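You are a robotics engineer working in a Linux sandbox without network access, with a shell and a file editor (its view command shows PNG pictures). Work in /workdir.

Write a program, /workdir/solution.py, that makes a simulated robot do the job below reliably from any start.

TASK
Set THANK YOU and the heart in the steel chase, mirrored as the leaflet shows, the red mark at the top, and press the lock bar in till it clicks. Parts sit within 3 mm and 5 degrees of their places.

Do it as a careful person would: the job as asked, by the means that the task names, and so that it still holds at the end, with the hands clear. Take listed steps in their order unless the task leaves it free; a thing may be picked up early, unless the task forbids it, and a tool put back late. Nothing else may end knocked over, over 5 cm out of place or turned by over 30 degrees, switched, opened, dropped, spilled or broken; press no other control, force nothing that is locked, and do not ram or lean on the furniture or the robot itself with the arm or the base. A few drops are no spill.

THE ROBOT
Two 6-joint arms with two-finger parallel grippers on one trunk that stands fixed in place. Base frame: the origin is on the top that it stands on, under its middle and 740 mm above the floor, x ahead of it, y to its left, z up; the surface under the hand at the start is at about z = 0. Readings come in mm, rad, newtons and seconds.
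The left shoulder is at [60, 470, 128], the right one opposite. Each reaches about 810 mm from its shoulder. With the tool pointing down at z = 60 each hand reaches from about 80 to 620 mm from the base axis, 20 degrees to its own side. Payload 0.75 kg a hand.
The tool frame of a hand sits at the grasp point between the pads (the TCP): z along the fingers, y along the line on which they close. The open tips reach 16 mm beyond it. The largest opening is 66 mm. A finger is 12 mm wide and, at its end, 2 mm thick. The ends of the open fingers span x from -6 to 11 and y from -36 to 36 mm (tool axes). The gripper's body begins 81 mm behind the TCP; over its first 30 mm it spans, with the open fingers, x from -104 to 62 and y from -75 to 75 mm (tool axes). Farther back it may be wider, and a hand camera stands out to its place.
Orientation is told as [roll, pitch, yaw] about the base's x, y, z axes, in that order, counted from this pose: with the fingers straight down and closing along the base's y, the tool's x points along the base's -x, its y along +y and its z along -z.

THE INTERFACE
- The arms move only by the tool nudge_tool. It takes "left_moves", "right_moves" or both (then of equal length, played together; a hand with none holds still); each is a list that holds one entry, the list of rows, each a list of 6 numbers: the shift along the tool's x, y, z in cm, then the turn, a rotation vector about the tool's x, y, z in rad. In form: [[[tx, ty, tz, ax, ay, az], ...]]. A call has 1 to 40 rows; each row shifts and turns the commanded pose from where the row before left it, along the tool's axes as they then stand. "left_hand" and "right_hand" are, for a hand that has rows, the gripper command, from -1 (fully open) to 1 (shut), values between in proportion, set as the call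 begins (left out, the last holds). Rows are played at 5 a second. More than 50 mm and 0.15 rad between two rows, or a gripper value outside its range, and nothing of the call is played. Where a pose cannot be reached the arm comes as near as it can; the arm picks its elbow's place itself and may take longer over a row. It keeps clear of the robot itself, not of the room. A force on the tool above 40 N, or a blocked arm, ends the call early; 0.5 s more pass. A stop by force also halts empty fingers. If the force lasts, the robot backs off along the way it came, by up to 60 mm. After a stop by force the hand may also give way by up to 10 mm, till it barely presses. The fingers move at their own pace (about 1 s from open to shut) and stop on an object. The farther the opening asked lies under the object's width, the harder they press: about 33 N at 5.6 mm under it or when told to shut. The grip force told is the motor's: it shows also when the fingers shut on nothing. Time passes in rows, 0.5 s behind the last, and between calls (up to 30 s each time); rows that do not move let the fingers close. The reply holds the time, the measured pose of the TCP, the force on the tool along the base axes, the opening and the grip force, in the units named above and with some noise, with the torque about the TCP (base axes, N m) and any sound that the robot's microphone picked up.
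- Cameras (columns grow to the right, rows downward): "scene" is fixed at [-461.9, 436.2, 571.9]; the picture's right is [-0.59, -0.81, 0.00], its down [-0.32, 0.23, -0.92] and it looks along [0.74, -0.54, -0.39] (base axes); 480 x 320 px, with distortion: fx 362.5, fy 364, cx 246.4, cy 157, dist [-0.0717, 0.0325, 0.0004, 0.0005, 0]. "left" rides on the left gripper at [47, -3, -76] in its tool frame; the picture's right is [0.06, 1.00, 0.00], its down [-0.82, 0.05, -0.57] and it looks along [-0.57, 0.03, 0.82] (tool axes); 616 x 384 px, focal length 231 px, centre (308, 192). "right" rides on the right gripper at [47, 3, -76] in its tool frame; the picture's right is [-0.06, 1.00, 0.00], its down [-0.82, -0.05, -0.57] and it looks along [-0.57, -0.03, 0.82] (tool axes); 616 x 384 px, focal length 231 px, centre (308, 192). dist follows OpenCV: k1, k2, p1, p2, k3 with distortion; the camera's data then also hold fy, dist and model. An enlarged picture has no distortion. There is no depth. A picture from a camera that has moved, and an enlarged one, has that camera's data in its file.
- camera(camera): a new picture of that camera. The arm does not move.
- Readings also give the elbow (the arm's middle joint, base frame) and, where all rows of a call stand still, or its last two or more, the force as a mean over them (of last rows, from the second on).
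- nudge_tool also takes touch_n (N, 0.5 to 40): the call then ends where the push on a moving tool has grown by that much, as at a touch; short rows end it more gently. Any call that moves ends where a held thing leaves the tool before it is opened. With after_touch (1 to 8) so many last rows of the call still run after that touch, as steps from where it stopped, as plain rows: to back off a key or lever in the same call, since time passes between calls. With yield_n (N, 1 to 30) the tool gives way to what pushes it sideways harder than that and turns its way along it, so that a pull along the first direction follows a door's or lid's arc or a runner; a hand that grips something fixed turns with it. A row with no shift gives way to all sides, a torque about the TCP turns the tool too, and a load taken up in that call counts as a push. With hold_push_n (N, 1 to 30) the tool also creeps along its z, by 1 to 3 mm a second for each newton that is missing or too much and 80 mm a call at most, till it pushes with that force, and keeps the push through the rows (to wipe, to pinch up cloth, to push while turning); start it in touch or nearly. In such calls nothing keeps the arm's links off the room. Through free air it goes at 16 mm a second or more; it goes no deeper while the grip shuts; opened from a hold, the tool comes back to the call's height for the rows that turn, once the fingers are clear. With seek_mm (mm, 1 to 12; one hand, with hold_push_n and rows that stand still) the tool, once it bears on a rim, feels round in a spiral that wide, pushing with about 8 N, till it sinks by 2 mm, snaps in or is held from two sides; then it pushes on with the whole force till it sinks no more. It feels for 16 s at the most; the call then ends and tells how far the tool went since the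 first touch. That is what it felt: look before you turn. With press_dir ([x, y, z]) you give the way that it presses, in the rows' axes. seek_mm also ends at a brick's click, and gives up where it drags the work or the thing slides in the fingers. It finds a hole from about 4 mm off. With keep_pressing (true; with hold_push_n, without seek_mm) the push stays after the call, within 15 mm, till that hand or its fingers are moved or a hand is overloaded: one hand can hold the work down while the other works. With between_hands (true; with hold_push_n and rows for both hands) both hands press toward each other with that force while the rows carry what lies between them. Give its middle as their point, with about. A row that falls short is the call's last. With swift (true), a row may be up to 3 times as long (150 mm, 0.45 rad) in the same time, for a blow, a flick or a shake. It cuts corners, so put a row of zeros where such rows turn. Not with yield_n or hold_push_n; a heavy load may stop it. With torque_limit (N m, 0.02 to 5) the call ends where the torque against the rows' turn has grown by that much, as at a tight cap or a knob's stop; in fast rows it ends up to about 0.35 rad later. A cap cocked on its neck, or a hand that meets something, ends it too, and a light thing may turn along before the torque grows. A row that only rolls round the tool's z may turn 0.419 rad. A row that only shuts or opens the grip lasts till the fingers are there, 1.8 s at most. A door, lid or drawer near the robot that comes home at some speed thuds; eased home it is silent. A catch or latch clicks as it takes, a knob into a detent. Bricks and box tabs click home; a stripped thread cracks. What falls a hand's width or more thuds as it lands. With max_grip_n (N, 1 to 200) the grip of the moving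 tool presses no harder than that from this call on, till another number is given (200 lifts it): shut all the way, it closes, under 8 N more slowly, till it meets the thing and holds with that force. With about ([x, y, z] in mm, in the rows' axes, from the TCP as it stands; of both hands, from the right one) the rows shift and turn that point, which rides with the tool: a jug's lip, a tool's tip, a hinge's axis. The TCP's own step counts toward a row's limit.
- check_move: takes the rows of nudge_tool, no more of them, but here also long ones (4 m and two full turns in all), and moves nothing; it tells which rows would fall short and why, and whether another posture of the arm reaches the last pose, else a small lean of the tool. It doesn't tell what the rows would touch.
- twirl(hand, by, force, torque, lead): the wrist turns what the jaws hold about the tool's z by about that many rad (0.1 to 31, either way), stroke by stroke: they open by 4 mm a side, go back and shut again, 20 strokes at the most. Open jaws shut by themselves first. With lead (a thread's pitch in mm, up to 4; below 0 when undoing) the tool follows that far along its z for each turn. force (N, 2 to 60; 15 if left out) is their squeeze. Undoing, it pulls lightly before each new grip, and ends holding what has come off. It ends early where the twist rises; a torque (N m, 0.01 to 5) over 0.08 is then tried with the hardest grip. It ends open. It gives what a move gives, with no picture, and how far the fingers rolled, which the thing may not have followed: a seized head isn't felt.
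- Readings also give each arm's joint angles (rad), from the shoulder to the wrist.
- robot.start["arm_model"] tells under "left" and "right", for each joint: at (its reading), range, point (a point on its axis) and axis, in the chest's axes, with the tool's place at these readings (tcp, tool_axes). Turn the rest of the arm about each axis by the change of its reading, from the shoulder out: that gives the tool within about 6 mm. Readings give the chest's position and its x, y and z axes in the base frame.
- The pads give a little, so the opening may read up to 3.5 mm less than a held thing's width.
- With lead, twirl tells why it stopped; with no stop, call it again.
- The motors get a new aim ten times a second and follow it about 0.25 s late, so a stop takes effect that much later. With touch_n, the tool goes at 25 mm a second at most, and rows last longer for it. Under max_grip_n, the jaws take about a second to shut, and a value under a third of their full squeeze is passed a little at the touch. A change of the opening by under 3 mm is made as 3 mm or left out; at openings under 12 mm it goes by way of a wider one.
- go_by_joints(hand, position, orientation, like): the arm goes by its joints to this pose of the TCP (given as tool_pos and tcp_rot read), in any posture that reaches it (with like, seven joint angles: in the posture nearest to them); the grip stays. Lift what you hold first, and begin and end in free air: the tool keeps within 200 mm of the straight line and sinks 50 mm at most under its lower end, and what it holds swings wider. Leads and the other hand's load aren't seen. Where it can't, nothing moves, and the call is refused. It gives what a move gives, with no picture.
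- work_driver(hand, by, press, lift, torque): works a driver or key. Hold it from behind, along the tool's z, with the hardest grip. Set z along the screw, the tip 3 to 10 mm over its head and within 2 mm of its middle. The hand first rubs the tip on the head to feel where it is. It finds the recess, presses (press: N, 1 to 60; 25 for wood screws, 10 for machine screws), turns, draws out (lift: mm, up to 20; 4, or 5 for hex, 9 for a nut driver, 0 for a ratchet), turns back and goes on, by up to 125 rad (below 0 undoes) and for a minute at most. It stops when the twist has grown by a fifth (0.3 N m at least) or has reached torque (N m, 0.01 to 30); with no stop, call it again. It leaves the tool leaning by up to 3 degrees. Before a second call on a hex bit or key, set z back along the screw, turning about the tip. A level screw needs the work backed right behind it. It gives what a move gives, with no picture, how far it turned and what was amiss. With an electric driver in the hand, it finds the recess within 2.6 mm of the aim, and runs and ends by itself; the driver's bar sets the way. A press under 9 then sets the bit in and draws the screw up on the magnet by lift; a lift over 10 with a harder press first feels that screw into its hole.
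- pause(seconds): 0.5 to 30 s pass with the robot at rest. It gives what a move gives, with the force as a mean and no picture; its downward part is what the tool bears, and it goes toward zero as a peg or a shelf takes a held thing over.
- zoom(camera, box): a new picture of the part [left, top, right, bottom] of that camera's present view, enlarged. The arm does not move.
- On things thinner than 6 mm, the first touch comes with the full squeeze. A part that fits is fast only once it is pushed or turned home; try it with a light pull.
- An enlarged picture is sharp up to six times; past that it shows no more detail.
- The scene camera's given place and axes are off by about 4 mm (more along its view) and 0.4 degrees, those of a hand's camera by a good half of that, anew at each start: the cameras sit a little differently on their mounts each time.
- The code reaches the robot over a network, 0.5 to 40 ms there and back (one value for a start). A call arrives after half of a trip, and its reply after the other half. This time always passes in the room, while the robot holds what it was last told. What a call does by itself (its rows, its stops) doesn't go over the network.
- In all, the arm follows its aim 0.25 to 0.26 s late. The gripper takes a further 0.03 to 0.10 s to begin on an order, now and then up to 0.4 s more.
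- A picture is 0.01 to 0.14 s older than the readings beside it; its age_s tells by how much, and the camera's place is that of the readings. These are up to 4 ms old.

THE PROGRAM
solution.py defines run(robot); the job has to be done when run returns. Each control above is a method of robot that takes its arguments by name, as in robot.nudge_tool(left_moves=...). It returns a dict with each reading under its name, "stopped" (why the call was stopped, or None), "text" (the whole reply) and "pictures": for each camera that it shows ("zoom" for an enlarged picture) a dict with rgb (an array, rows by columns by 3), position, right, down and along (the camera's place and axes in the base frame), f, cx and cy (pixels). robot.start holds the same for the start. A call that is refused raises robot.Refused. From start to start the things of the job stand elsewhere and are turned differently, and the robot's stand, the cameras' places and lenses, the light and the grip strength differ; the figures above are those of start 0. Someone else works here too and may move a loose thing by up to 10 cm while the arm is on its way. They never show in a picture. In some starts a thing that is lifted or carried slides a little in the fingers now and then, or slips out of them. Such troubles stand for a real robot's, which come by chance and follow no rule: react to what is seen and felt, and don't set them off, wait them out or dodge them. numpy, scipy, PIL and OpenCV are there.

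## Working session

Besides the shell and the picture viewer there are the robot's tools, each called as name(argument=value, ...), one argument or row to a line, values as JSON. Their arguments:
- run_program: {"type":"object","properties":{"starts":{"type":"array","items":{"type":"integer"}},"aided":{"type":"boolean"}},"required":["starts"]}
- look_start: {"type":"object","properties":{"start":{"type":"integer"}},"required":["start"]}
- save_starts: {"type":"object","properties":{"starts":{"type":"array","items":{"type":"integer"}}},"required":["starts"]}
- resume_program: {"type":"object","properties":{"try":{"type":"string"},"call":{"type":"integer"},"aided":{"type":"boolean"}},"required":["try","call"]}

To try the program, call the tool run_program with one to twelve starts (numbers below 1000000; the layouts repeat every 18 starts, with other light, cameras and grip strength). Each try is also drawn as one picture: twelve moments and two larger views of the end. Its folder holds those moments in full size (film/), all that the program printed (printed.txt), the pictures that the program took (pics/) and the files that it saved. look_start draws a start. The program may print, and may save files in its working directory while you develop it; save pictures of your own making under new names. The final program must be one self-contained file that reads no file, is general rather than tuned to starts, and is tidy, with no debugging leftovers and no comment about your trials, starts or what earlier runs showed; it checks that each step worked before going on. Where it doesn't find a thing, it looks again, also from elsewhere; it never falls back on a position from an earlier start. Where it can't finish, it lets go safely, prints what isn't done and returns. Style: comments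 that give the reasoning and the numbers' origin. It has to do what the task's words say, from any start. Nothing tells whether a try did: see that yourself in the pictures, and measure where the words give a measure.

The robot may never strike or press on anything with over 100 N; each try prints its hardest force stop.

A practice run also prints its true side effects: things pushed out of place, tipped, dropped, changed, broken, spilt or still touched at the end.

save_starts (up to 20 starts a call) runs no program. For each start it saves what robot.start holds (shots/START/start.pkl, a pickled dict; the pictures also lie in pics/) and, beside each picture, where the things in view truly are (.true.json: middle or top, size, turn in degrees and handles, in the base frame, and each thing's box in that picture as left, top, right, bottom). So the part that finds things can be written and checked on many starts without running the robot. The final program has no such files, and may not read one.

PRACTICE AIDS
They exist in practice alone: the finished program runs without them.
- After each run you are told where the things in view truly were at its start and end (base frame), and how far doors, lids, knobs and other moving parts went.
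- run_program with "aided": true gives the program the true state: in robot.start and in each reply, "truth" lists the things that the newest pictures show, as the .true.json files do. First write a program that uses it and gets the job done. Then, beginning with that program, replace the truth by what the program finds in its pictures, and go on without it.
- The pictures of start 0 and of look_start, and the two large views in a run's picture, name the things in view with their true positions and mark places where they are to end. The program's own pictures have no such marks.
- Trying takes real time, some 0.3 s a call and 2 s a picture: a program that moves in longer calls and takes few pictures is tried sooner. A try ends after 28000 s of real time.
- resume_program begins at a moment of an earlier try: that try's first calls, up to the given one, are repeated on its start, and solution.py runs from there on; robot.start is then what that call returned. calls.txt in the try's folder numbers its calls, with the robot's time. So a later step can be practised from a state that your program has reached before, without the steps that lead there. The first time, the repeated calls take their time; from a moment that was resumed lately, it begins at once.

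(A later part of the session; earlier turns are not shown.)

```bash
cd /workdir; cat src/10_frames.py src/20_shapes.py
```

```text
import re
from collections import namedtuple

import cv2
import numpy as np
from scipy.spatial.transform import Rotation

# ----------------------------------------------------------------------------
# Frames. A pose is a 4 x 4 matrix (mm); most helpers also take stacks of them.
# ----------------------------------------------------------------------------

X, Y, Z = np.eye(3)
DEG = np.pi / 180


def frame(rot=np.eye(3), pos=(0, 0, 0)):
    rot, pos = np.asarray(rot, float), np.asarray(pos, float)
    pose = np.zeros(np.broadcast_shapes(rot.shape[:-2], pos.shape[:-1]) + (4, 4))
    pose[..., :3, :3], pose[..., :3, 3], pose[..., 3, 3] = rot, pos, 1
    return pose


def turn(vec):
    """Rotation matrix of a rotation vector."""
    vec = np.asarray(vec, float)
    return Rotation.from_rotvec(vec.reshape(-1, 3)).as_matrix().reshape(vec.shape + (3,))


def spin(axis, angle):
    """The pose that turns by the angle about the axis."""
    return frame(turn(np.multiply.outer(angle, axis)))


def shift(vec):
    return frame(pos=vec)


def apply(pose, points):
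    """Points (n x 3) of the pose's own frame, in the frame outside."""
    return np.asarray(points) @ pose[..., :3, :3].swapaxes(-1, -2) + pose[..., None, :3, 3]


def nudged(pose, step):
    """The pose shifted by step[:3] and turned in place by step[3:], both in outer axes."""
    return frame(turn(step[..., 3:]) @ pose[..., :3, :3], pose[..., :3, 3] + step[..., :3])


def gap(start, end):
    """The step that nudges start into end."""
    rot = Rotation.from_matrix(end[..., :3, :3] @ start[..., :3, :3].swapaxes(-1, -2))
    return np.concatenate([end[..., :3, 3] - start[..., :3, 3], rot.as_rotvec()], -1)


def squared(rot):
    """The rotation matrix nearest to one that is rounded or estimated."""
    u, _, v = np.linalg.svd(rot)
    return u @ v


def unit(vec):
    return vec / norm(vec, axis=-1, keepdims=True)


def spread(mm, deg, axes=np.eye(3)):
    """Covariance of a step, from its standard deviations along and about the axes."""
    root = np.kron(np.eye(2), axes) * np.r_[np.ones(3) * mm, np.ones(3) * deg * DEG]
    return root @ root.T


inv, norm = np.linalg.inv, np.linalg.norm


# ----------------------------------------------------------------------------
# The kit. All sizes are in mm, measured in enlarged hand-camera pictures.
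# A part's frame lies in the middle of its foot: x along its row, y toward the
# top of the print, z up. The chase's frame has the same axes, y to the red mark.
# ----------------------------------------------------------------------------

FLOOR, RIM = 6.0, 17.0            # the chase's floor and rim above its foot
INSIDE = (56.2, 50.1)             # half of its cavity
OUTSIDE = (72.0, 66.0)
BODY, FACE = 21.5, 23.3           # a block's wooden body and the top of its raised type
BOARD = 9.0                       # the board's thickness; the bench is at z = 0

PIXELS_PER_MM = 10                # of the drawings of the type


def corners(low, high):
    return np.array([[x, y, z] for x in (low[0], high[0]) for y in (low[1], high[1])
                     for z in (low[2], high[2])], float)


def rectangle(x0, x1, y0, y1):
    return [(x0, y0), (x1, y0), (x1, y1), (x0, y1)]


def mirrored(half):
    return half + [(-x, y) for x, y in half[::-1]]


def arc(radius, centre_y, first, last):
    angles = np.linspace(first, last, 19) * DEG
    return list(zip(radius * np.cos(angles), centre_y + radius * np.sin(angles)))


def heart_outline():
    """The usual heart curve, scaled to the type's 33 x 28 mm."""
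    t = np.linspace(0, 2 * np.pi, 90)
    y = 13 * np.cos(t) - 5 * np.cos(2 * t) - 2 * np.cos(3 * t) - np.cos(4 * t)
    return list(zip(16.6 * np.sin(t) ** 3, np.interp(y, (y.min(), y.max()), (-14, 14))))


# Each block's width and the outlines of its type as seen from above (so mirrored);
# a second outline is a hole.
TYPE = {
    "T": (19.0, [mirrored([(7, 14), (7, 9.4), (2.3, 9.4), (2.3, -14)])]),
    "H": (22.0, [mirrored([(4.2, 2.85), (4.2, 14), (8.8, 14), (8.8, -14), (4.2, -14),
                           (4.2, -1.75)])]),
    "A": (25.0, [mirrored([(2.4, 14), (10.3, -11.8), (10.3, -14), (6.2, -14), (4.4, -8.4)]),
                 [(0, 5.6), (2.9, -3.8), (-2.9, -3.8)]]),
    "N": (23.0, [[(-9.3, 14), (-9.3, -14), (-4.6, -14), (4.7, 3.8), (4.7, -14), (9.3, -14),
                  (9.3, 14), (4.6, 14), (-4.7, -3.8), (-4.7, 14)]]),
    "K": (21.0, [[(-8.4, 14), (-0.6, 2), (-8.4, -13.2), (-8.4, -14), (-3.6, -14), (2.4, -2.4),
                  (3.7, -4), (3.7, -14), (8.3, -14), (8.3, 14), (3.7, 14), (3.7, 4), (-3, 14)]]),
    "Y": (24.0, [mirrored([(0, 4.2), (5.2, 14), (9.9, 14), (9.9, 12.8), (2.3, -1.6),
                           (2.3, -14)])]),
    "O": (23.5, [arc(r, 4.45, 0, 180) + arc(r, -4.45, 180, 360) for r in (9.55, 4.95)]),
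    "U": (20.5, [[(-8.1, 14)] + arc(8.1, -5.9, 180, 360) + [(8.1, 14), (3.5, 14)]
                 + arc(3.5, -5.9, 360, 180) + [(-3.5, 14)]]),
    "heart": (42.0, [heart_outline()]),
}


class Shape:
    """A thing's solid boxes, and points along the edges that a camera may see of it."""

    def __init__(self, name, boxes, spacing):
        self.name, self.spacing = name, spacing
        self.boxes = np.array(boxes, float).reshape(-1, 2, 3)
        self.corners = np.array([corners(*box) for box in self.boxes]).reshape(-1, 3)
        self.edges = np.zeros((0, 14))

    def add_edge(self, start, end, face_a, face_b, both=False, dark=0):
        """An edge shows when either of its faces is turned to the camera (or both are).

        dark is 1 where the picture is darker to the edge's left, as seen from above.
        """
        start, end = np.array(start, float), np.array(end, float)
        count = max(1, round(norm(end - start) / self.spacing))
        points = start + np.outer((np.arange(count) + 0.5) / count, end - start)
        rest = np.r_[unit(end - start), face_a, face_b, both, dark]
        self.edges = np.vstack([self.edges, np.c_[points, np.tile(rest, (count, 1))]])

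    def add_box_edges(self, box):
        for along in range(3):
            a, b = (along + 1) % 3, (along + 2) % 3
            for i in (0, 1):
                for j in (0, 1):
                    ends = box.copy()
                    ends[:, a], ends[:, b] = box[i, a], box[j, b]
                    self.add_edge(*ends, np.eye(3)[a] * (2 * i - 1), np.eye(3)[b] * (2 * j - 1))

    def add_flat(self, outline, height):
        for start, end in zip(outline, outline[1:] + outline[:1]):
            self.add_edge((*start, height), (*end, height), Z, Z)


class Part(Shape):
    """A loose part with its place in the chase (two, if half a turn leaves it the same).

    hold is the height above its foot at which the fingertips take it to set it there.
    """

    def __init__(self, name, boxes, spacing, place, reversible, hold):
        super().__init__(name, boxes, spacing)
        self.places = shift((*place, FLOOR)) @ spin(Z, np.pi * np.arange(1 + reversible))
        self.hold = hold
        self.size = np.ptp(self.corners, axis=0)
        self.middle = Z * self.size[2] / 2
        self.ink = None
        for box in self.boxes:
            self.add_box_edges(box)

    def add_type(self, outlines):
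        """The type's walls are as dark as its top: a wall in view moves the edge to its foot."""
        drawing = np.zeros((40 * PIXELS_PER_MM, 50 * PIXELS_PER_MM), np.uint8)
        for hole, outline in enumerate(outlines):
            outline = np.array(outline, float)
            cv2.fillPoly(drawing, [np.round((outline + (25, 20)) * PIXELS_PER_MM).astype(int)],
                         1 - hole)
            if (cv2.contourArea(outline.astype(np.float32), True) < 0) != hole:
                outline = outline[::-1]
            for start, end in zip(outline, np.roll(outline, -1, 0)):
                if norm(end - start) > 0.5:
                    wall = np.cross(np.r_[unit(end - start), 0], Z)
                    self.add_edge((*start, BODY), (*end, BODY), Z, wall, True, 1)
                    self.add_edge((*start, FACE), (*end, FACE), Z, -wall, True, 1)
        # For naming a dark blot: the type's centre and spread, and a 1.5 mm grid over the
        # block's top with the share of ink at each point.
        inked = np.argwhere(drawing)[:, ::-1] / PIXELS_PER_MM - (25, 20)
        half = self.size[0] / 2 - 0.8
        grid = np.mgrid[-half:half:complex(0, round(half / 0.75)), -15.2:15.2:21j].reshape(2, -1).T
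        soft = cv2.GaussianBlur(drawing.astype(np.float32), (0, 0), 0.8 * PIXELS_PER_MM)
        share = soft[tuple(((grid + (25, 20)) * PIXELS_PER_MM).astype(int).T[::-1])]
        self.ink = (inked.mean(0), np.linalg.cholesky(np.cov(inked.T)), grid,
                    unit(share - share.mean()))


def make_row(names, y):
    """Mirrored, a row reads from the right: its first block stands at +x. Rows are 110 long."""
    parts, x = [], 55.0
    for name in names:
        width, outlines = TYPE[name]
        # The fingertips stay clear of the rim and of the spacer, 11 and 13 mm over the floor.
        part = Part(name, [((-width / 2, -16, 0), (width / 2, 16, BODY))], 1.5,
                    (x - width / 2, y), name in "NO", 14.5)
        part.add_type(outlines)
        parts.append(part)
        x -= width
    return parts


def make_chase():
    (ix, iy), (ox, oy) = INSIDE, OUTSIDE
    chase = Shape("chase", [((-ox, -oy, 0), (ox, oy, FLOOR)),
                            ((-ox, -oy, 0), (-ix, oy, RIM)), ((ix, -oy, 0), (ox, oy, RIM)),
                            ((-ox, -oy, 0), (ox, -iy, RIM)), ((-ox, iy, 0), (ox, oy, RIM))], 3.0)
    chase.add_flat(rectangle(-ox, ox, -oy, oy), RIM)
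    chase.add_flat(rectangle(-56.5, 56.5, -50.15, 50.15), RIM)    # a small bevel widens it
    chase.add_flat(rectangle(-20.2, 20.2, 51.9, 64.2), RIM)       # the red mark
    chase.add_flat([(-5.8, 53.6), (5.8, 53.6), (0, 63)], RIM)     # its white arrow
    return chase


class Fingers(Shape):
    """The fingertips' outline in the tool's frame, as the hand's own camera sees it."""

    def __init__(self, opening):
        super().__init__("fingers", [], 1.5)
        for side in (1, -1):
            line = np.array([(-10, 2.3, -9), (-1.25, -0.17, 15.8), (8.8, -0.17, 16),
                             (8.8, 1.4, 16), (12.6, 10.6, -4)])
            line[:, 1] = side * (line[:, 1] + opening / 2)
            for start, end in zip(line, line[1:]):
                self.add_edge(start, end, -Z, -Z)


def finger_hull(opening, side):
    """Corners of one finger, from its tip to 75 mm behind it, in the tool's frame."""
    points = np.array([(-1.3, 0, 16), (8.8, 0, 16), (-1.3, 1.6, 16), (8.8, 1.6, 16),
                       (-28, 7, -59), (23, 7, -59), (-28, 37, -59), (23, 37, -59)], float)
    points[:, 1] = side * (points[:, 1] + opening / 2)
    return points


# From the red mark down, 32 + 18 + 32 + 16 mm lie in the 100 mm of the cavity.
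CHASE = make_chase()
SPACER = Part("spacer", [((-55.5, -9, 0), (55.5, 9, 13))], 2.5, (0, 8), True, 7.0)
LOCK = Part("lock bar", [((-55.5, -8, 0), (55.5, 8, 11)), ((-15.8, -5.7, 11), (15.8, 5.7, 37.7))],
            2.5, (0, -41), True, 25.5)
# In the leaflet's order.
PARTS = make_row("THANK", 33) + [SPACER] + make_row(["Y", "O", "U", "heart"], -17) + [LOCK]
BLOCKS = [part for part in PARTS if part.ink]
```

```bash
cd /workdir; cat src/30_vision.py
```

```text
# ----------------------------------------------------------------------------
# Vision: a shape's edges are laid over a picture and pulled onto the edges there.
# ----------------------------------------------------------------------------

# A fitted pose, its covariance, the share of the edges in view that the picture bears
# out, and the length (mm) of the edges in view.
Fit = namedtuple("Fit", "pose cov score seen")
NO_FIT = Fit(np.eye(4), np.eye(6), 0.0, 0.0)

# Fixed draws from a normal distribution, with which a pose's uncertainty is searched.
DRAWS = np.random.default_rng(0).normal(size=(900, 6)) * np.linspace(0, 1.5, 900)[:, None] ** 0.3


def sample(image, pixels):
    """The image between its pixels; pixels is any stack of (column, row)."""
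    flat = pixels.reshape(len(pixels), -1, 2).astype(np.float32)
    values = cv2.remap(image, flat, None, cv2.INTER_LINEAR, borderMode=cv2.BORDER_REPLICATE)
    return values.reshape(pixels.shape[:-1] + image.shape[2:])


class Picture:
    """A hand-camera picture with the camera's pose; the hand's own fingers are masked."""

    def __init__(self, data, motors, pose, fingers):
        self.motors, self.pose, self.f = motors, pose, data["f"]
        self.centre = np.array([data["cx"], data["cy"]]) - 0.5
        self.lab = cv2.cvtColor(data["rgb"].astype(np.float32) / 255, cv2.COLOR_RGB2Lab)
        self.chroma = norm(self.lab[..., 1:], axis=2)
        # Type is both dark and grey; wood, even in shade, and the mat are neither.
        self.light = cv2.GaussianBlur(self.lab[..., 0] + 0.8 * self.chroma, (0, 0), 0.5)
        self.blurs = {}
        self.mask = np.zeros(self.chroma.shape, np.uint8)
        for points in fingers:
            outline = cv2.convexHull(np.round(self.project(points)).astype(np.int32))
            cv2.fillConvexPoly(self.mask, outline, 1)
            cv2.polylines(self.mask, [outline], True, 1, round(self.f / 40))

    def blurred(self, sigma):
        sigma = round(sigma * 4) / 4
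        if sigma not in self.blurs:
            self.blurs[sigma] = cv2.GaussianBlur(self.lab, (0, 0), sigma)
        return self.blurs[sigma]

    def project(self, points):
        local = (points - self.pose[:3, 3]) @ self.pose[:3, :3]
        return local[..., :2] / np.maximum(local[..., 2:], 1) * self.f + self.centre

    def rays(self, pixels):
        flat = (np.asarray(pixels) - self.centre) / self.f
        return unit(np.insert(flat, 2, 1, axis=-1)) @ self.pose[:3, :3].T

    def on_level(self, pixels, height):
        """Where the pixels' rays meet a level plane; far away for rays that don't go down."""
        rays = self.rays(pixels)
        return self.pose[:3, 3] + rays * (self.pose[2, 3] - height) / np.maximum(-rays[..., 2:], 0.01)

    def clear(self, pixels, shape=None):
        """Which pixels are within the picture and, unless these are sought, off the fingers."""
        inside = ((pixels > 2) & (pixels < np.array(self.mask.shape[::-1]) - 3)).all(-1)
        return inside & ((sample(self.mask, pixels) == 0) | isinstance(shape, Fingers))

    def scale(self, point):
        """Pixels per mm at a point."""
        return self.f / max((point - self.pose[:3, 3]) @ self.pose[:3, 2], 20)


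def behind(points, eye, things):
    """Which points are hidden from the eye by the boxes of the (shape, pose) pairs."""
    hidden = np.zeros(len(points), bool)
    for shape, pose in things:
        start = apply(inv(pose), points)
        way = apply(inv(pose), [eye]) - start + 1e-9
        for low, high in shape.boxes:       # shrunk, so that a box's own edges stay in view
            a, b = (low + 0.4 - start) / way, (high - 0.4 - start) / way
            enter, leave = np.minimum(a, b).max(1), np.maximum(a, b).min(1)
            hidden |= (leave > np.maximum(enter, 0)) & (enter < 1)
    return hidden


def edges_in_view(pic, shape, pose, others):
    edges = shape.edges
    to_eye = apply(inv(pose), [pic.pose[:3, 3]]) - edges[:, :3]
    a, b = (to_eye * edges[:, 6:9]).sum(1) > 0, (to_eye * edges[:, 9:12]).sum(1) > 0
    edges = edges[np.where(edges[:, 12] > 0, a & b, a | b)]
    return edges[~behind(apply(pose, edges[:, :3]), pic.pose[:3, 3], [(shape, pose), *others])]


def edge_pixels(pic, edges, pose):
    """The edge points in the picture, and the unit normals there (to the edges' right)."""
    pixels = pic.project(apply(pose, edges[:, :3]))
    along = unit(pic.project(apply(pose, edges[:, :3] + 0.01 * edges[:, 3:6])) - pixels + 1e-12)
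    return pixels, along[..., ::-1] * (-1, 1)


def find_edges(pic, pixels, normals, dark, reach):
    """Along each normal, the offset and contrast of the best edge within reach pixels."""
    step = max(reach / 8, 0.4)
    offsets = np.arange(-10, 11) * step
    across = pixels[:, None, None] + offsets[:, None, None] * normals[:, None, None]
    along = np.arange(-1, 2)[:, None] * (normals[:, ::-1] * (1, -1))[:, None, None]
    profile = sample(pic.blurred(max(0.75, 0.8 * step)), across + along * max(1, step)).mean(2)
    slope = (profile[:, 2:] - profile[:, :-2]) / (2 * min(step, 1))
    contrast = norm(slope, axis=2)
    # The type's edges count only where they run from dark to light.
    contrast = np.where(dark[:, None] > 0, np.maximum(slope[..., 0], 0), contrast)
    before, peak, after = contrast[:, :-2], contrast[:, 1:-1], contrast[:, 2:]
    merit = np.sqrt(peak) * np.exp(-0.5 * (offsets[2:-2] / reach) ** 2)
    merit *= (peak >= before) & (peak > after)
    best = np.arange(len(pixels)), merit.argmax(1)
    bend = np.minimum(before[best] - 2 * peak[best] + after[best], -1e-6)
    fine = np.clip(0.5 * (before[best] - after[best]) / bend, -1, 1)
    return offsets[2:-2][best[1]] + step * fine, peak[best] * (merit[best] > 0)


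def refine(pic, shape, pose, prior, cov, others=(), reach=3.0):
    """Robust least squares on the edges from pose on, held by the prior and its covariance.

    reach is how far (mm) the edges are looked for at first; it shrinks to half a mm.
    """
    scale, stiffness = pic.scale(pose[:3, 3]), inv(cov)
    last = max(2.0, 0.5 * scale)
    for window in np.geomspace(max(reach * scale, last), last, 5):
        edges = edges_in_view(pic, shape, pose, others)
        if len(edges):
            edges = edges[pic.clear(edge_pixels(pic, edges, pose)[0], shape)]
        if len(edges) < 12:
            return NO_FIT
        pixels, normals = edge_pixels(pic, edges, pose)
        offset, contrast = find_edges(pic, pixels, normals, edges[:, 13], window)
        found = pixels + normals * offset[:, None]
        # Grain gives contrasts up to 0.7; points under 4 px apart tell nothing new.
        trust = np.clip((contrast - 0.7) / 1.5, 0, 1)
        noise = window / 4
        for _ in range(3):
            points = apply(pose, edges[:, :3])
            local = (points - pic.pose[:3, 3]) @ pic.pose[:3, :3]
            error = ((found - pic.project(points)) * normals).sum(1)
            pull = np.c_[normals, -(normals * local[:, :2]).sum(1) / local[:, 2]]
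            pull = (pull * pic.f / local[:, 2:]) @ pic.pose[:3, :3].T
            jacobian = np.c_[pull, np.cross(points - pose[:3, 3], pull)]
            weight = trust * min(1, shape.spacing * scale / 4) / (2 * noise) ** 2
            weight = weight / (1 + (error / noise) ** 2) ** 2
            normal = jacobian.T @ (jacobian * weight[:, None]) + stiffness
            pose = nudged(pose, np.linalg.solve(
                normal, jacobian.T @ (weight * error) + stiffness @ gap(pose, prior)))
    score = (trust * (abs(error) < 0.45 * last)).mean()
    return Fit(pose, inv(normal), score, len(edges) * shape.spacing)


def track(pic, shape, prior, cov, others=()):
    """Find a shape whose pose is roughly known: try poses all over cov, refine the best."""
    edges = edges_in_view(pic, shape, prior, others)
    if len(edges) < 12:
        return NO_FIT
    edges = edges[::1 + len(edges) // 120]
    poses = nudged(prior, DRAWS @ np.linalg.cholesky(cov).T)
    pixels, normals = edge_pixels(pic, edges, poses)
    # The blur bridges the gaps between the tried poses.
    scatter = np.median(norm(pixels - pixels[0], axis=2))
    sigma = np.clip(scatter / 8, 1, 6)
    slopes = [sample(cv2.Sobel(pic.blurred(sigma), -1, *d) * sigma / 8, pixels)
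              for d in ((1, 0), (0, 1))]
    square = ((slopes[0] * normals[..., :1] + slopes[1] * normals[..., 1:]) ** 2).sum(2)
    agree = (square / ((slopes[0] ** 2 + slopes[1] ** 2).sum(2) + 8)) ** 2
    merit = np.where(pic.clear(pixels, shape), agree, 0.1).mean(1) - 0.002 * (DRAWS ** 2).sum(1)
    reach = max(2.0, 3 * sigma / pic.scale(prior[:3, 3]))
    fits = [refine(pic, shape, poses[i], prior, cov, others, reach) for i in np.argsort(-merit)[:4]]
    return max(fits, key=lambda fit: fit.score)


def blots(pic, masks, smallest, largest, on_bench):
    """The pixels of each connected patch of the masks whose size (mm2) and place can be right."""
    for mask in masks:
        count, labels, stats, centres = cv2.connectedComponentsWithStats(
            (mask & (pic.mask == 0)).astype(np.uint8))
        for i in np.flatnonzero(stats[1:, cv2.CC_STAT_AREA] > 15) + 1:
            point = pic.on_level(centres[i], 20)
            area = stats[i, cv2.CC_STAT_AREA] / pic.scale(point) ** 2
            if smallest < area < largest and on_bench(point):
                left, top, width, height = stats[i, :4]
                patch = labels[top:top + height, left:left + width] == i
                yield np.argwhere(patch)[:, ::-1] + (left, top)


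def resting(pic, part, rot, pixel, point):
    """The pose with this rotation that shows the part's point at the pixel, lying on the bench."""
    height = BOARD / 2 + (rot @ point)[2] - (part.corners @ rot[2]).min()
    return frame(rot, pic.on_level(pixel, height) - rot @ point)


def guess_blocks(pic, wanted, on_bench):
    """Name dark blots by their shape, whatever the slant, and guess the blocks' poses.

    The map that gives a type the blot's centre and spread is fixed but for one turn, so
    only that is searched. Its foreshortening tells the slant, up to a mirror image.
    """
    usual = np.median(pic.light[pic.mask == 0])
    levels = [pic.light < usual * share for share in (0.3, 0.42, 0.54, 0.66, 0.78, 0.9)]
    turns = spin(Z, np.arange(0, 360, 6) * DEG)[:, :2, :2] * (1, -1)
    for blot in blots(pic, levels, 40, 1100, on_bench):
        centre, root = blot.mean(0), np.linalg.cholesky(np.cov(blot.T) + np.eye(2) / 12)
        ray = pic.rays(centre)
        per_pixel = (pic.rays(centre + np.eye(2)) - ray).T
        distance = norm(pic.on_level(centre, 22) - pic.pose[:3, 3])
        for part in BLOCKS:
            middle, own_root, grid, share = part.ink
            maps = root @ turns @ inv(own_root)
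            sizes = np.linalg.svd(per_pixel @ maps, compute_uv=False) * distance
            maps = maps[(abs(sizes[:, 0] - 1.05) < 0.3) & (sizes[:, 1] > 0.25)]
            if part not in wanted or not len(maps):
                continue
            seen = sample(pic.light, centre + (grid - middle) @ maps.swapaxes(1, 2))
            likeness = -unit(seen - seen.mean(1, keepdims=True) + 1e-6) @ share
            if likeness.max() < 0.55:
                continue
            flat = per_pixel @ maps[likeness.argmax()]
            _, (long, short), (_, slant) = np.linalg.svd(flat, full_matrices=False)
            depth = np.outer(ray, slant) * np.sqrt(1 - (short / long) ** 2)
            for axes in (flat / long + depth, flat / long - depth):
                rot = squared(np.c_[axes, np.cross(*axes.T)])
                if rot[2, 2] > -0.4:
                    yield likeness.max(), part, resting(pic, part, rot, centre, np.r_[middle, FACE])


def stretch(pic, blot, height):
    """A blot's direction and length on a level plane, and the pixel of its middle."""
    points = pic.on_level(blot, height)[:, :2].astype(np.float32)
    centre, (a, b), angle = cv2.minAreaRect(points)
    return (angle + 90 * (b > a)) * DEG, max(a, b), pic.project(np.r_[centre, height])


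def red_blots(pic, on_bench):
    """The lock bar's handle and the chase's mark are the only strong red on the bench."""
    a, b = pic.lab[..., 1], pic.lab[..., 2]
    return blots(pic, [(a > 24) & (b < 1.15 * a)], 120, 2000, on_bench)


def guess_spacer(pic, on_bench):
    """The spacer is a long patch of a brown that is redder than the bench and the blocks."""
    soft = pic.blurred(1)
    hue = np.arctan2(soft[..., 2], soft[..., 1]) / DEG
    masks = [(hue > 15) & (hue < top) & (pic.chroma > 10) for top in (58, 66, 74, 100)]
    for blot in blots(pic, masks, 900, 4000, on_bench):
        yaw, length, pixel = stretch(pic, blot, 15)
        if 95 < length < 135:
            for roll in (0, 90 * DEG):
                rot = (spin(Z, yaw) @ spin(X, roll))[:3, :3]
                yield 1.0, SPACER, resting(pic, SPACER, rot, pixel, SPACER.middle)


def guess_lock(pic, on_bench):
    """From a red patch, the brass body is sought all round: yellow, and 111 mm long."""
    soft = pic.blurred(1)
    yellow = np.clip(soft[..., 2] - abs(soft[..., 1]), 0, 45)
    body = np.mgrid[-50:50:21j, 0:1, 5.5:6].reshape(3, -1).T
    for blot in red_blots(pic, on_bench):
        for roll in (0, 94 * DEG):          # on its side it tips onto the handle
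            rots = (spin(Z, np.arange(0, 360, 4) * DEG) @ spin(X, roll))[:, :3, :3]
            poses = np.array([resting(pic, LOCK, rot, blot.mean(0), 24.5 * Z) for rot in rots])
            merit = sample(yellow, pic.project(apply(poses, body))).mean(1)
            if merit.max() > 12:
                yield 1.0, LOCK, poses[merit.argmax()]


def guess_chase(pic, on_bench):
    """The red mark runs along the chase's top wall, 58 mm from its middle."""
    for blot in red_blots(pic, on_bench):
        yaw, _, pixel = stretch(pic, blot, BOARD + RIM)
        for angle in (yaw, yaw + np.pi):
            yield shift(pic.on_level(pixel, BOARD + RIM)) @ spin(Z, angle) @ shift((0, -58, -RIM))


def levelled(part, pose):
    """The pose turned about the part's middle till it rests flat on its lowest face."""
    rot = pose[:3, :3]
    axis = abs(rot[2]).argmax()
    up = rot[:, axis] * np.sign(rot[2, axis])
    if part is LOCK and axis == 1:
        up = unit(up - np.tan(4 * DEG) * rot[:, 2])
    across = np.cross(up, Z)
    rot = turn(across * np.arccos(min(up[2], 1)) / max(norm(across), 1e-9)) @ rot
    return frame(rot, apply(pose, [part.middle])[0] - rot @ part.middle)


def looks_right(pic, part, pose, others=()):
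    """How like the part the surfaces at this pose look, up to 1; edges alone can deceive."""
    eye = pic.pose[:3, 3]
    if part.ink:
        points = apply(pose, np.insert(part.ink[2], 2, (BODY + FACE) / 2, axis=1))
        if unit(eye - pose[:3, 3]) @ pose[:3, 2] < 0.2:
            return 0.0
    else:
        points = apply(pose, np.mgrid[-50:50:21j, 0:1, 6:7].reshape(3, -1).T)
    pixels = pic.project(points)
    shown = pic.clear(pixels) & ~behind(points, eye, others)
    if shown.mean() < 0.5:
        return 0.0
    if part.ink:
        seen, share = sample(pic.light, pixels)[shown], part.ink[3][shown]
        return -unit(seen - seen.mean() + 1e-6) @ unit(share - share.mean())
    # The spacer's hue is about 60 degrees, that of brass about 80.
    _, a, b = np.median(sample(pic.lab, pixels)[shown], axis=0)
    return float(30 < np.arctan2(b, a) / DEG < 70 if part is SPACER else b > 2 * abs(a))


def settle(pic, part, guess, others=()):
    """Fit a part from a rough guess: flat on a face, unless a slant fits clearly better."""
    if part.ink:
        free = refine(pic, part, guess, guess, spread(8, 15), others)
    else:
        free = track(pic, part, guess, spread((4, 4, 6), (5, 2, 4)), others)
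    level = levelled(part, free.pose if free.score > 0.5 else guess)
    flat = refine(pic, part, level, level, spread(8, (0.7, 0.7, 15)), others)
    return flat if flat.score > free.score - 0.06 else free


def merit_of(pic, part, fit, others=()):
    """A fit's score, cut where the look is wrong: the right type gives over 0.9, others less."""
    likeness = looks_right(pic, part, fit.pose, others)
    return fit.score * np.clip((likeness - 0.7) / 0.25, 0, 1.2) * min(fit.seen / 200, 1)


def detect(pic, wanted, on_bench, things=()):
    """Everything that may be one of the wanted parts, as (merit, part, fit), the best first."""
    guesses = list(guess_blocks(pic, wanted, on_bench))
    if SPACER in wanted:
        guesses += guess_spacer(pic, on_bench)
    if LOCK in wanted:
        guesses += guess_lock(pic, on_bench)
    found, tried = [], []
    for _, part, guess in sorted(guesses, key=lambda guess: -guess[0]):
        steps = [gap(guess, pose) for other, pose in tried if other is part]
        if len(steps) > 5 or any(norm(s[:3]) < 5 and norm(s[3:]) < 0.2 for s in steps):
            continue
        tried.append((part, guess))
        others = [(other, pose) for other, pose in things if other is not part]
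        fits = [settle(pic, part, guess, others)]
        if part.name == "H":                # its bar sits 0.55 mm high, which tells its top
            fits.append(settle(pic, part, fits[0].pose @ spin(Z, np.pi), others))
        found += [(merit_of(pic, part, fit, others), part, fit) for fit in fits]
    return sorted(found, key=lambda entry: -entry[0])
```

```bash
cd /workdir; cat src/40_kin.py src/50_plan.py
```

```text
# ----------------------------------------------------------------------------
# The arms. Lengths and ranges are those of robot.start["arm_model"]; the six
# angles are waist, shoulder, elbow, forearm roll, wrist pitch and wrist roll.
# ----------------------------------------------------------------------------

UPPER_ARM, FOREARM, HAND = np.array([60.0, 0, 300]), 300.0, 199.8
UPPER, CRANK = norm(UPPER_ARM), np.arctan2(60, 300)
TOOL_DOWN = np.diag([-1.0, 1, -1])      # the tool's axes at roll, pitch and yaw 0


def forward(shoulder, q):
    upper = shift(shoulder) @ spin(Z, q[..., 0]) @ spin(Y, q[..., 1]) @ shift(UPPER_ARM)
    wrist = upper @ spin(Y, q[..., 2]) @ shift(FOREARM * Z)
    return wrist @ spin(Z, q[..., 3]) @ spin(Y, q[..., 4]) @ spin(Z, q[..., 5]) @ shift(HAND * Z)


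def backward(shoulder, pose):
    """Joint angles, elbow up, for a tool pose; out of reach the elbow comes out straight."""
    wrist = pose[..., :3, 3] - HAND * pose[..., :3, 2] - shoulder
    waist = np.arctan2(wrist[..., 1], wrist[..., 0])
    cosine = ((wrist ** 2).sum(-1) - UPPER ** 2 - FOREARM ** 2) / (2 * UPPER * FOREARM)
    bend = np.arccos(np.clip(cosine, -1, 1))
    lift = (np.arctan2(norm(wrist[..., :2], axis=-1), wrist[..., 2]) - CRANK
            - np.arctan2(FOREARM * np.sin(bend), UPPER + FOREARM * np.cos(bend)))
    hand = spin(Y, -lift - bend - CRANK) @ spin(Z, -waist) @ pose
    return np.stack([waist, lift, bend + CRANK, np.arctan2(hand[..., 1, 2], hand[..., 0, 2]),
                     np.arccos(np.clip(hand[..., 2, 2], -1, 1)),
                     np.arctan2(hand[..., 2, 1], -hand[..., 2, 0])], -1)


def levers(q):
    """How far (m) the wrist stands out from the shoulder and from the elbow."""
    fore = FOREARM * np.sin(q[..., 1] + q[..., 2])
    return (UPPER * np.sin(q[..., 1] + CRANK) + fore) / 1000, fore / 1000


class Halted(Exception):
    """A move was cut short, so what follows it must be planned anew."""


class Unfinished(Exception):
    """The job can't be carried on."""


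class Arm:
    """One arm with its camera, moved in true poses although its motors read and follow badly."""

    def __init__(self, robot, side):
        self.robot, self.side, self.reply = robot, side, robot.start
        self.shoulder = np.add(robot.start["arm_model"][side]["point"][1],
                               robot.start["chest position"])
        self.given_mount = inv(self.read_pose()) @ camera_pose(robot.start["pictures"][side])
        # What the pictures teach: six joint offsets, the sag of shoulder and elbow for each
        # metre of lever, and the camera's true seat on its mount.
        self.errors = np.zeros(14)
        self.goal = self.motors()           # the joint angles last aimed at
        self.command = None                 # the commanded pose; None while it isn't known
        self.drag = np.zeros(6)             # each joint's last direction, from -1 to 1
        self.trim = np.zeros(6)             # what corrections have added to the command
        self.learnt = np.zeros((2, 6))      # this arm's own lag: its middle and half its width
        self.shunned = []                   # joint angles that it was stopped from reaching
        self.clicked = False                # whether a catch was heard while it moved

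    def order(self, control, **arguments):
        self.reply = getattr(self.robot, control)(**arguments)
        self.clicked |= bool(re.search("heard:.*(snap|click)", self.reply["text"]))

    def read(self, name):
        return self.reply[f"{self.side}_{name}"]

    def read_pose(self):
        rot = Rotation.from_euler("xyz", self.read("tcp_rot")).as_matrix()
        return frame(rot @ TOOL_DOWN, self.read("tool_pos"))

    def motors(self):
        return backward(self.shoulder, self.read_pose())

    @staticmethod
    def offsets(q, errors):
        sag = np.stack(levers(q), -1) * errors[..., 6:8]
        return errors[..., :6] + sag @ np.eye(6)[1:3]

    def pose_at(self, q, errors=None):
        """The true tool pose at these motor angles."""
        return forward(self.shoulder, q + self.offsets(q, self.errors if errors is None else errors))

    def motors_for(self, pose):
        q = backward(self.shoulder, pose)
        return q - self.offsets(q - self.errors[:6], self.errors)

    def mount(self, errors=None):
        """The camera's true pose in the tool's frame."""
        return nudged(self.given_mount, (self.errors if errors is None else errors)[..., 8:])

    @property
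    def pose(self):
        return self.pose_at(self.motors())

    @property
    def aim(self):
        return self.pose_at(self.goal)

    @property
    def opening(self):
        return self.read("gripper_width")

    def strain(self, pose):
        """What a tool pose costs: infinite out of range, more as the arm nears full stretch."""
        q = self.motors_for(pose)
        stretch = norm(pose[..., :3, 3] - HAND * pose[..., :3, 2] - self.shoulder, axis=-1)
        # The ranges are cut by about 0.1 rad, which leaves room for the lag and for corrections.
        fine = ((q > (-2.0, -1.2, 0.55, -1.6, 0.4, -2.85))
                & (q < (2.0, 1.12, 2.75, 1.6, 2.1, 2.85))).all(-1)
        fine &= norm(pose[..., :2, 3] - self.shoulder[:2], axis=-1) > 150
        cost = (np.maximum(stretch - 530, 0) / 35) ** 2 + np.maximum(abs(q[..., 5]) - 2.5, 0) * 3
        for other in self.shunned:
            cost = cost + 8 * (abs(q - other).max(-1) < 0.15)
        return np.where(fine, cost, np.inf)

    def lag(self, q, drag):
        """How far (rad) each joint rests behind its command after moving in direction drag.

        Fitted to free moves to and fro: the shoulder, which bears the most, lags by up to 25 mm.
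        """
        lever = levers(q)[0]
        middle = np.array([0, -50 * lever, -6, 0, -2, 0]) / 1000 + self.learnt[0]
        width = np.array([2, 11 + 19 * lever, 7, 2, 3, 3]) / 1000 + self.learnt[1]
        return middle + width * drag

    def play(self, angles, opening=None, rest=2):
        """Send the joints through these angles, one set a row, with their lag made up for."""
        if self.command is None:
            self.anchor()
        commands = [self.command]
        for q in angles:
            self.drag = np.clip(self.drag + (q - self.goal) / 0.0015, -1, 1)
            self.trim *= np.exp(-abs(q - self.goal)[:3].max() / 0.15)
            self.goal = q
            commands.append(forward(self.shoulder, q + self.lag(q, self.drag) + self.trim))
        self.command = commands[-1]
        rows = as_rows(commands) + [[0.0] * 6] * rest
        grip = {} if opening is None else {f"{self.side}_hand": float(1 - opening / 33)}
        for first in range(0, len(rows), 40):
            self.order("nudge_tool", **{f"{self.side}_moves": [rows[first:first + 40]]}, **grip)
            if self.reply["stopped"]:
                self.shunned = self.shunned[-5:] + [self.goal]
                self.command, self.goal = None, self.motors()
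                raise Halted(self.reply["stopped"])

    def anchor(self):
        """Rows are relative, so make the command known: give one pose outright, a little higher."""
        before, here = self.motors(), self.read_pose()
        inward = unit((self.shoulder - here[:3, 3]) * (1, 1, 0))
        for step in (25 * Z, 25 * Z + 15 * inward, 40 * Z + 40 * inward):
            pose = shift(step) @ here
            angles = Rotation.from_matrix(pose[:3, :3] @ TOOL_DOWN).as_euler("xyz")
            try:
                self.order("go_by_joints", hand=self.side, position=pose[:3, 3].tolist(),
                           orientation=angles.tolist(), like=self.read("joint angles"))
            except self.robot.Refused:
                continue
            self.goal = self.motors()
            if self.reply["stopped"]:
                raise Halted(self.reply["stopped"])
            self.command, self.drag, self.trim = pose, np.sign(self.goal - before), np.zeros(6)
            return
        raise Unfinished(f"the {self.side} arm can't get away from where it stands")

    def between(self, start, end, count):
        """Poses on the straight line; the hand turns the way its joints can, however far."""
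        poses = self.pose_at(np.linspace(*self.motors_for(np.array([start, end])), count + 1))
        poses[:, :3, 3] = np.linspace(start[:3, 3], end[:3, 3], count + 1)
        return poses[1:]

    def go(self, *poses, pace=35.0, opening=None, rest=2):
        """Move through the poses, by at most pace mm and 0.13 rad a row."""
        if self.command is None:
            self.anchor()
        angles, start = [], self.aim
        for end in poses:
            swing = norm(np.diff(self.motors_for(np.array([start, end])), axis=0))
            count = int(max(norm(gap(start, end)[:3]) / pace, swing / 0.13)) + 1
            angles += list(self.motors_for(self.between(start, end, count)))
            start = end
        self.play(angles, opening, rest)

    def arrive(self, *poses, within=1.5, **options):
        """Go, then correct by the readings till the tool is within so many mm. Free air only.

        What is missed after a long move teaches the lag, and after a step back its width.
        """
        before = self.motors()
        self.go(*poses, **options)
        miss = np.clip(self.goal - self.motors(), -0.01, 0.01) * (abs(self.goal - before) > 0.02)
        self.learn(0.1 * miss, 0.1 * miss * self.drag)
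        for _ in range(3):
            error = gap(self.pose, self.aim)
            if norm(error[:3]) < within and norm(error[3:]) < within * DEG:
                break
            miss, drag = np.clip(self.goal - self.motors(), -0.02, 0.02), self.drag
            self.drag = np.clip(drag + miss / 0.0012, -1, 1)
            self.trim += 0.7 * miss
            self.play([self.goal])
            left = np.clip(self.goal - self.motors() - 0.3 * miss, -0.01, 0.01)
            self.learn(np.zeros(6), 0.12 * left * (self.drag - drag))

    def learn(self, middle, width):
        """Amend the lag for later moves, leaving the present command as it is."""
        self.learnt += (middle, width)
        self.trim -= middle + width * self.drag

    def grip(self, opening):
        """Open to so many mm, or shut; the fingers take a second for their whole stroke."""
        self.play([], opening, rest=3 + int(abs(opening - self.opening) / 13))

    def press(self, depth=0.0, **options):
        """Bear down along the fingers for three seconds, going depth mm on with the command."""
        rows = [[0, 0, depth / 150, 0, 0, 0]] * 15
        self.order("nudge_tool", **{f"{self.side}_moves": [rows]}, **options)
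        self.command, self.goal = None, self.motors()

    def picture(self, target=None, span=None):
        """A picture, enlarged to show span mm from top to bottom round the target, if given."""
        if target is None:
            data = self.robot.camera(camera=self.side)["pictures"][self.side]
        else:
            whole = self.robot.start["pictures"][self.side]
            size = np.array(whole["rgb"].shape[1::-1])
            local = apply(inv(self.pose @ self.mount()), [target])[0]
            part = size * np.clip(span * whole["f"] / local[2] / size[1], 1 / 5, 1)
            corner = np.clip(local[:2] / local[2] * whole["f"] + (size - part) / 2, 0, size - part)
            box = np.round(np.r_[corner, corner + part]).astype(int).tolist()
            data = self.robot.zoom(camera=self.side, box=box)["pictures"]["zoom"]
        # The arm creeps, so the picture's own data tell best where the motors stood.
        q = backward(self.shoulder, camera_pose(data) @ inv(self.given_mount))
        tool = self.pose_at(q)
        return Picture(data, q, tool @ self.mount(),
                       [apply(tool, finger_hull(self.opening, side)) for side in (1, -1)])


def camera_pose(data):
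    return frame(squared(np.c_[data["right"], data["down"], data["along"]]), data["position"])


def as_rows(poses):
    """Rows for nudge_tool that lead through the poses; a turn too large for one row is split."""
    rows = []
    for start, end in zip(poses, poses[1:]):
        step = gap(start, end)
        count = int(max(norm(step[:3]) / 49, norm(step[3:]) / 0.148)) + 1
        for pose in nudged(start, np.outer(np.arange(count) / count, step)):
            rows.append(np.r_[step[:3] @ pose[:3, :3] / 10, step[3:] @ pose[:3, :3]] / count)
    return [row.tolist() for row in rows]


class Calibration:
    """A Kalman filter over both arms' errors and the chase's pose.

    The readings are off by up to 11 mm and 4 degrees, nearly all of it fixed joint offsets.
    Views of the level chase from several sides reveal them, and each later view keeps the
    estimate true where the work is being done.
    """

    def __init__(self, arms):
        self.state = np.zeros(34)
        self.slots = {arm: slice(6 + 14 * i, 20 + 14 * i) for i, arm in enumerate(arms)}
        for arm, slot in self.slots.items():
            arm.errors = self.state[slot]
        one_arm = np.r_[[0.025] * 3, [0.035] * 3, [0.02] * 2, [3.0] * 3, [0.005] * 3]
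        self.cov = np.diag(np.r_[np.zeros(6), one_arm, one_arm] ** 2)
        self.first_chase = None

    def start_chase(self, pose):
        """Begin anew from a rough pose of the chase, which lies level on the board."""
        self.first_chase = shift((*pose[:2, 3], BOARD)) @ spin(Z, np.arctan2(pose[1, 0], pose[0, 0]))
        self.state[:6], self.cov[:6], self.cov[:, :6] = 0, 0, 0
        self.cov[:6, :6] = spread((10, 10, 0.7), (0.05, 0.05, 3))

    def loosen_chase(self, mm, deg):
        """The chase lies loose, and may have slid by about so much."""
        self.cov[:6, :6] += spread((mm, mm, 0), (0, 0, deg))

    @property
    def chase(self):
        return nudged(self.first_chase, self.state[:6])

    def update(self, arm, pic, shape, seen_from_camera, others=()):
        """Fit a shape whose pose in the camera follows from the state, and learn from it."""
        poses = pic.pose @ seen_from_camera(self.state + np.eye(35, 34, -1) * 1e-5)
        slopes = gap(poses[0], poses[1:]).T / 1e-5
        cov = slopes @ self.cov @ slopes.T + spread(0.25, 0.1)
        fit = track(pic, shape, poses[0], cov, others)
        step = gap(poses[0], fit.pose)
        if fit.score < 0.55 or step @ inv(cov) @ step > 60:
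            return False
        gain = self.cov @ slopes.T @ inv(cov)
        self.state += gain @ step
        self.cov += gain @ (fit.cov - cov) @ gain.T
        pic.pose = arm.pose_at(pic.motors) @ arm.mount()
        return True

    def see_fingers(self, arm, pic):
        """The fingertips in the picture tell where the camera sits."""
        return self.update(arm, pic, Fingers(arm.opening),
                           lambda states: inv(arm.mount(states[:, self.slots[arm]])))

    def see_chase(self, arm, pic, others=()):
        def seen_from_camera(states):
            errors = states[:, self.slots[arm]]
            camera = arm.pose_at(pic.motors, errors) @ arm.mount(errors)
            return inv(camera) @ nudged(self.first_chase, states[:, :6])

        # The offsets wander a little with posture and load.
        joints = np.arange(34)[self.slots[arm]][:6]
        self.cov[joints, joints] += 0.0007 ** 2
        return self.update(arm, pic, CHASE, seen_from_camera, others)


# ----------------------------------------------------------------------------
# Room for the hand, and ways to hold things.
# ----------------------------------------------------------------------------

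TIP = np.array([3.8, 0, 16])            # midway between the fingertips, in the tool's frame

# The outline of the gripper's body as the robot's description gives it, and of the camera.
BODY_POINTS = np.vstack([np.mgrid[-104:62:2j, -75:75:9j, -81:-140:2j].reshape(3, -1).T,
                         np.mgrid[-80:38:6j, -75:75:3j, -81:-80].reshape(3, -1).T,
                         [(x, y, z) for x, z in ((64, -64), (77, -83)) for y in (-21, 0, 21)]])

# The bench, the mast between the arms (with the berth that the robot keeps from it) and
# the arms' feet.
FIXTURES = Shape("fixtures", [((-200, -900, -99), (900, 900, 0)), ((-45, -45, 0), (45, 45, 125)),
                              ((-120, -40, 0), (25, 40, 400)), ((-40, 385, 0), (145, 570, 200)),
                              ((-40, -570, 0), (145, -385, 200))], 1)
# The board and the slanted leaflet behind it, in the frame in which the chase was first seen.
BOARD_SHAPE = Shape("board", [((-380, -105, -BOARD), (380, 255, 0))], 1)
LEAFLET = Shape("leaflet", [((-260, 0, 0), (260, 200, 340))], 1)
LEAFLET_STAND = shift((0, 250, -BOARD)) @ spin(X, -34 * DEG)
# Where on the board, in that frame, a part may be put down to be taken anew.
STAGES = (shift(np.mgrid[-200:200:7j, -45:135:4j, 0:1].reshape(3, -1).T)[:, None]
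          @ spin(Z, np.arange(12) * np.pi / 6)).reshape(-1, 4, 4)


def hand_points(opening):
    """Points all over the fingers and the gripper's body, in the tool's frame."""
    hulls = np.array([finger_hull(opening, side) for side in (1, -1)])
    shares = np.array([0, 0.07, 0.14, 0.22, 0.32, 0.5, 0.75, 1])[:, None, None, None]
    return np.vstack([(hulls[:, :4] + shares * (hulls[:, 4:] - hulls[:, :4])).reshape(-1, 3),
                      BODY_POINTS])


def room(points, things, margins=0):
    """The least distance from the points (... x n x 3) to the things; negative inside one."""
    least = np.full(points.shape[:-2], np.inf)
    for shape, pose in things:
        local = (points - pose[:3, 3]) @ pose[:3, :3]
        for low, high in shape.boxes:
            out = np.maximum(low - local, local - high)
            distance = norm(np.maximum(out, 0), axis=-1) + np.minimum(out.max(-1), 0)
            least = np.minimum(least, (distance - margins).min(-1))
    return least


def lean_of(pose):
    """The angle between the fingers and straight down."""
    return np.arccos(np.clip(-pose[..., 2, 2], -1, 1))


def attitudes():
    """Tool rotations to choose views from: every heading, leaning up to 36 degrees any way."""
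    leans = [np.zeros(3)] + [lean * DEG * np.array([np.cos(a), np.sin(a), 0])
                             for lean in (12, 24, 36) for a in np.arange(12) * np.pi / 6]
    headings = turn(np.outer(np.arange(24) * np.pi / 12, Z))
    return (turn(leans)[:, None] @ headings @ TOOL_DOWN).reshape(-1, 3, 3)


ATTITUDES = attitudes()
# The fingers hide what lies over 25 degrees off the tool's axis; this is the clear strip's middle.
SIGHT = np.array([-np.sin(12 * DEG), 0, np.cos(12 * DEG)])


def grasp_width(part, grasp):
    """A grasp is the tool's pose in the part's frame. The lock bar is held by its handle."""
    return np.ptp(part.boxes[-1], axis=0)[abs(grasp[:3, 1]).argmax()]


def grasps_of(part):
    """Grasps across the part's length or width, from above or slanted about that line."""
    grasps = []
    for closing in (X, -X, Y, -Y):
        for angle in np.arange(-105, 106, 7.5) * DEG:
            along = turn(closing * angle) @ -Z
            rot = np.c_[np.cross(closing, along), closing, along]
            if abs(angle) < 25 * DEG:       # the 10 mm wide tips dip on one side as they slant
                tip = (part.hold + 5 * abs(np.sin(angle))) * Z
            else:
                tip = part.boxes[-1].mean(0) - 2 * along
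            grasps.append(frame(rot, tip - rot @ TIP))
    return [grasp for grasp in grasps if grasp_width(part, grasp) < 50]


def suits_chase(part, grasp):
    """Rows leave no room for fingers at the sides, nor the rim for fingers that hold too low."""
    tip = apply(grasp, [TIP])[0]
    return abs(grasp[1, 1]) > 0.98 and lean_of(grasp) < 28 * DEG and tip[2] > part.hold - 2.5


def effort(arm, tools, opening, things):
    """What it costs the arm to come down to each tool pose; infinite where it can't."""
    cost = np.maximum(arm.strain(tools), arm.strain(shift(40 * Z) @ tools))
    cost += (lean_of(tools) / (30 * DEG)) ** 2
    points, fine = hand_points(opening), np.isfinite(cost)
    # The farther a point lies from the fingertips, the less sure is its place.
    free = room(apply(tools[fine], points), things, 0.06 * (TIP[2] - points[:, 2]))
    cost[fine] += np.where(free > 0, np.maximum(4 - free, 0) ** 2 / 4, np.inf)
    return cost


Plan = namedtuple("Plan", "cost arm grasp goal final")
NO_PLAN = Plan(np.inf, None, None, None, False)


def plan_direct(part, holds, chase, things):
    """The best of the holds, each (cost, arm, grasp), to set the part in the chase with."""
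    plans = [NO_PLAN]
    for cost, arm, grasp in holds:
        if suits_chase(part, grasp):
            costs = cost + effort(arm, chase @ part.places @ grasp, 50, things)
            plans.append(Plan(costs.min(), arm, grasp, part.places[costs.argmin()], True))
    return min(plans, key=lambda plan: plan.cost)


def plan_staged(part, holds, rest, next_holds, stages, things):
    """The best way to put the part on a free stage, turned by rest, for one of the next holds."""
    def on_stages(rot):
        return stages @ shift(-apply(rot, part.corners)[:, 2].min() * Z) @ rot

    # Round the part there must be room for the fingers, also on the next visit.
    low, high = part.corners.min(0) - 16, part.corners.max(0) + 16
    outline = apply(on_stages(rest), low + (high - low) * np.mgrid[0:1:9j, 0:1:5j, 0:1:5j].reshape(3, -1).T)
    outline[..., 2] = BOARD + 8
    stages = stages[room(outline, things) > 4]
    onward = np.full(len(stages), np.inf)
    for cost, arm, grasp in next_holds:
        onward = np.minimum(onward, cost + effort(arm, on_stages(rest) @ grasp, 50, []))
    best = NO_PLAN
    for cost, arm, grasp in sorted(holds, key=lambda hold: hold[0]):
        # Let go tipped by up to 16 degrees, a part drops into its rest; it takes 35 to topple.
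        for angle in np.array([0, 8, -8, 16, -16]) * DEG:
            goals = on_stages(rest @ spin(grasp[:3, 1], angle))
            costs = cost + onward + (angle / (10 * DEG)) ** 2
            lean = lean_of(goals @ grasp)
            hopeful = (costs + (lean / (30 * DEG)) ** 2 < best.cost) & (lean < 60 * DEG)
            if hopeful.any():
                goals, costs = goals[hopeful], costs[hopeful]
                costs += effort(arm, goals @ grasp, grasp_width(part, grasp) + 12, things)
                if costs.min() < best.cost:
                    best = Plan(costs.min(), arm, grasp, goals[costs.argmin()], False)
    return best
```

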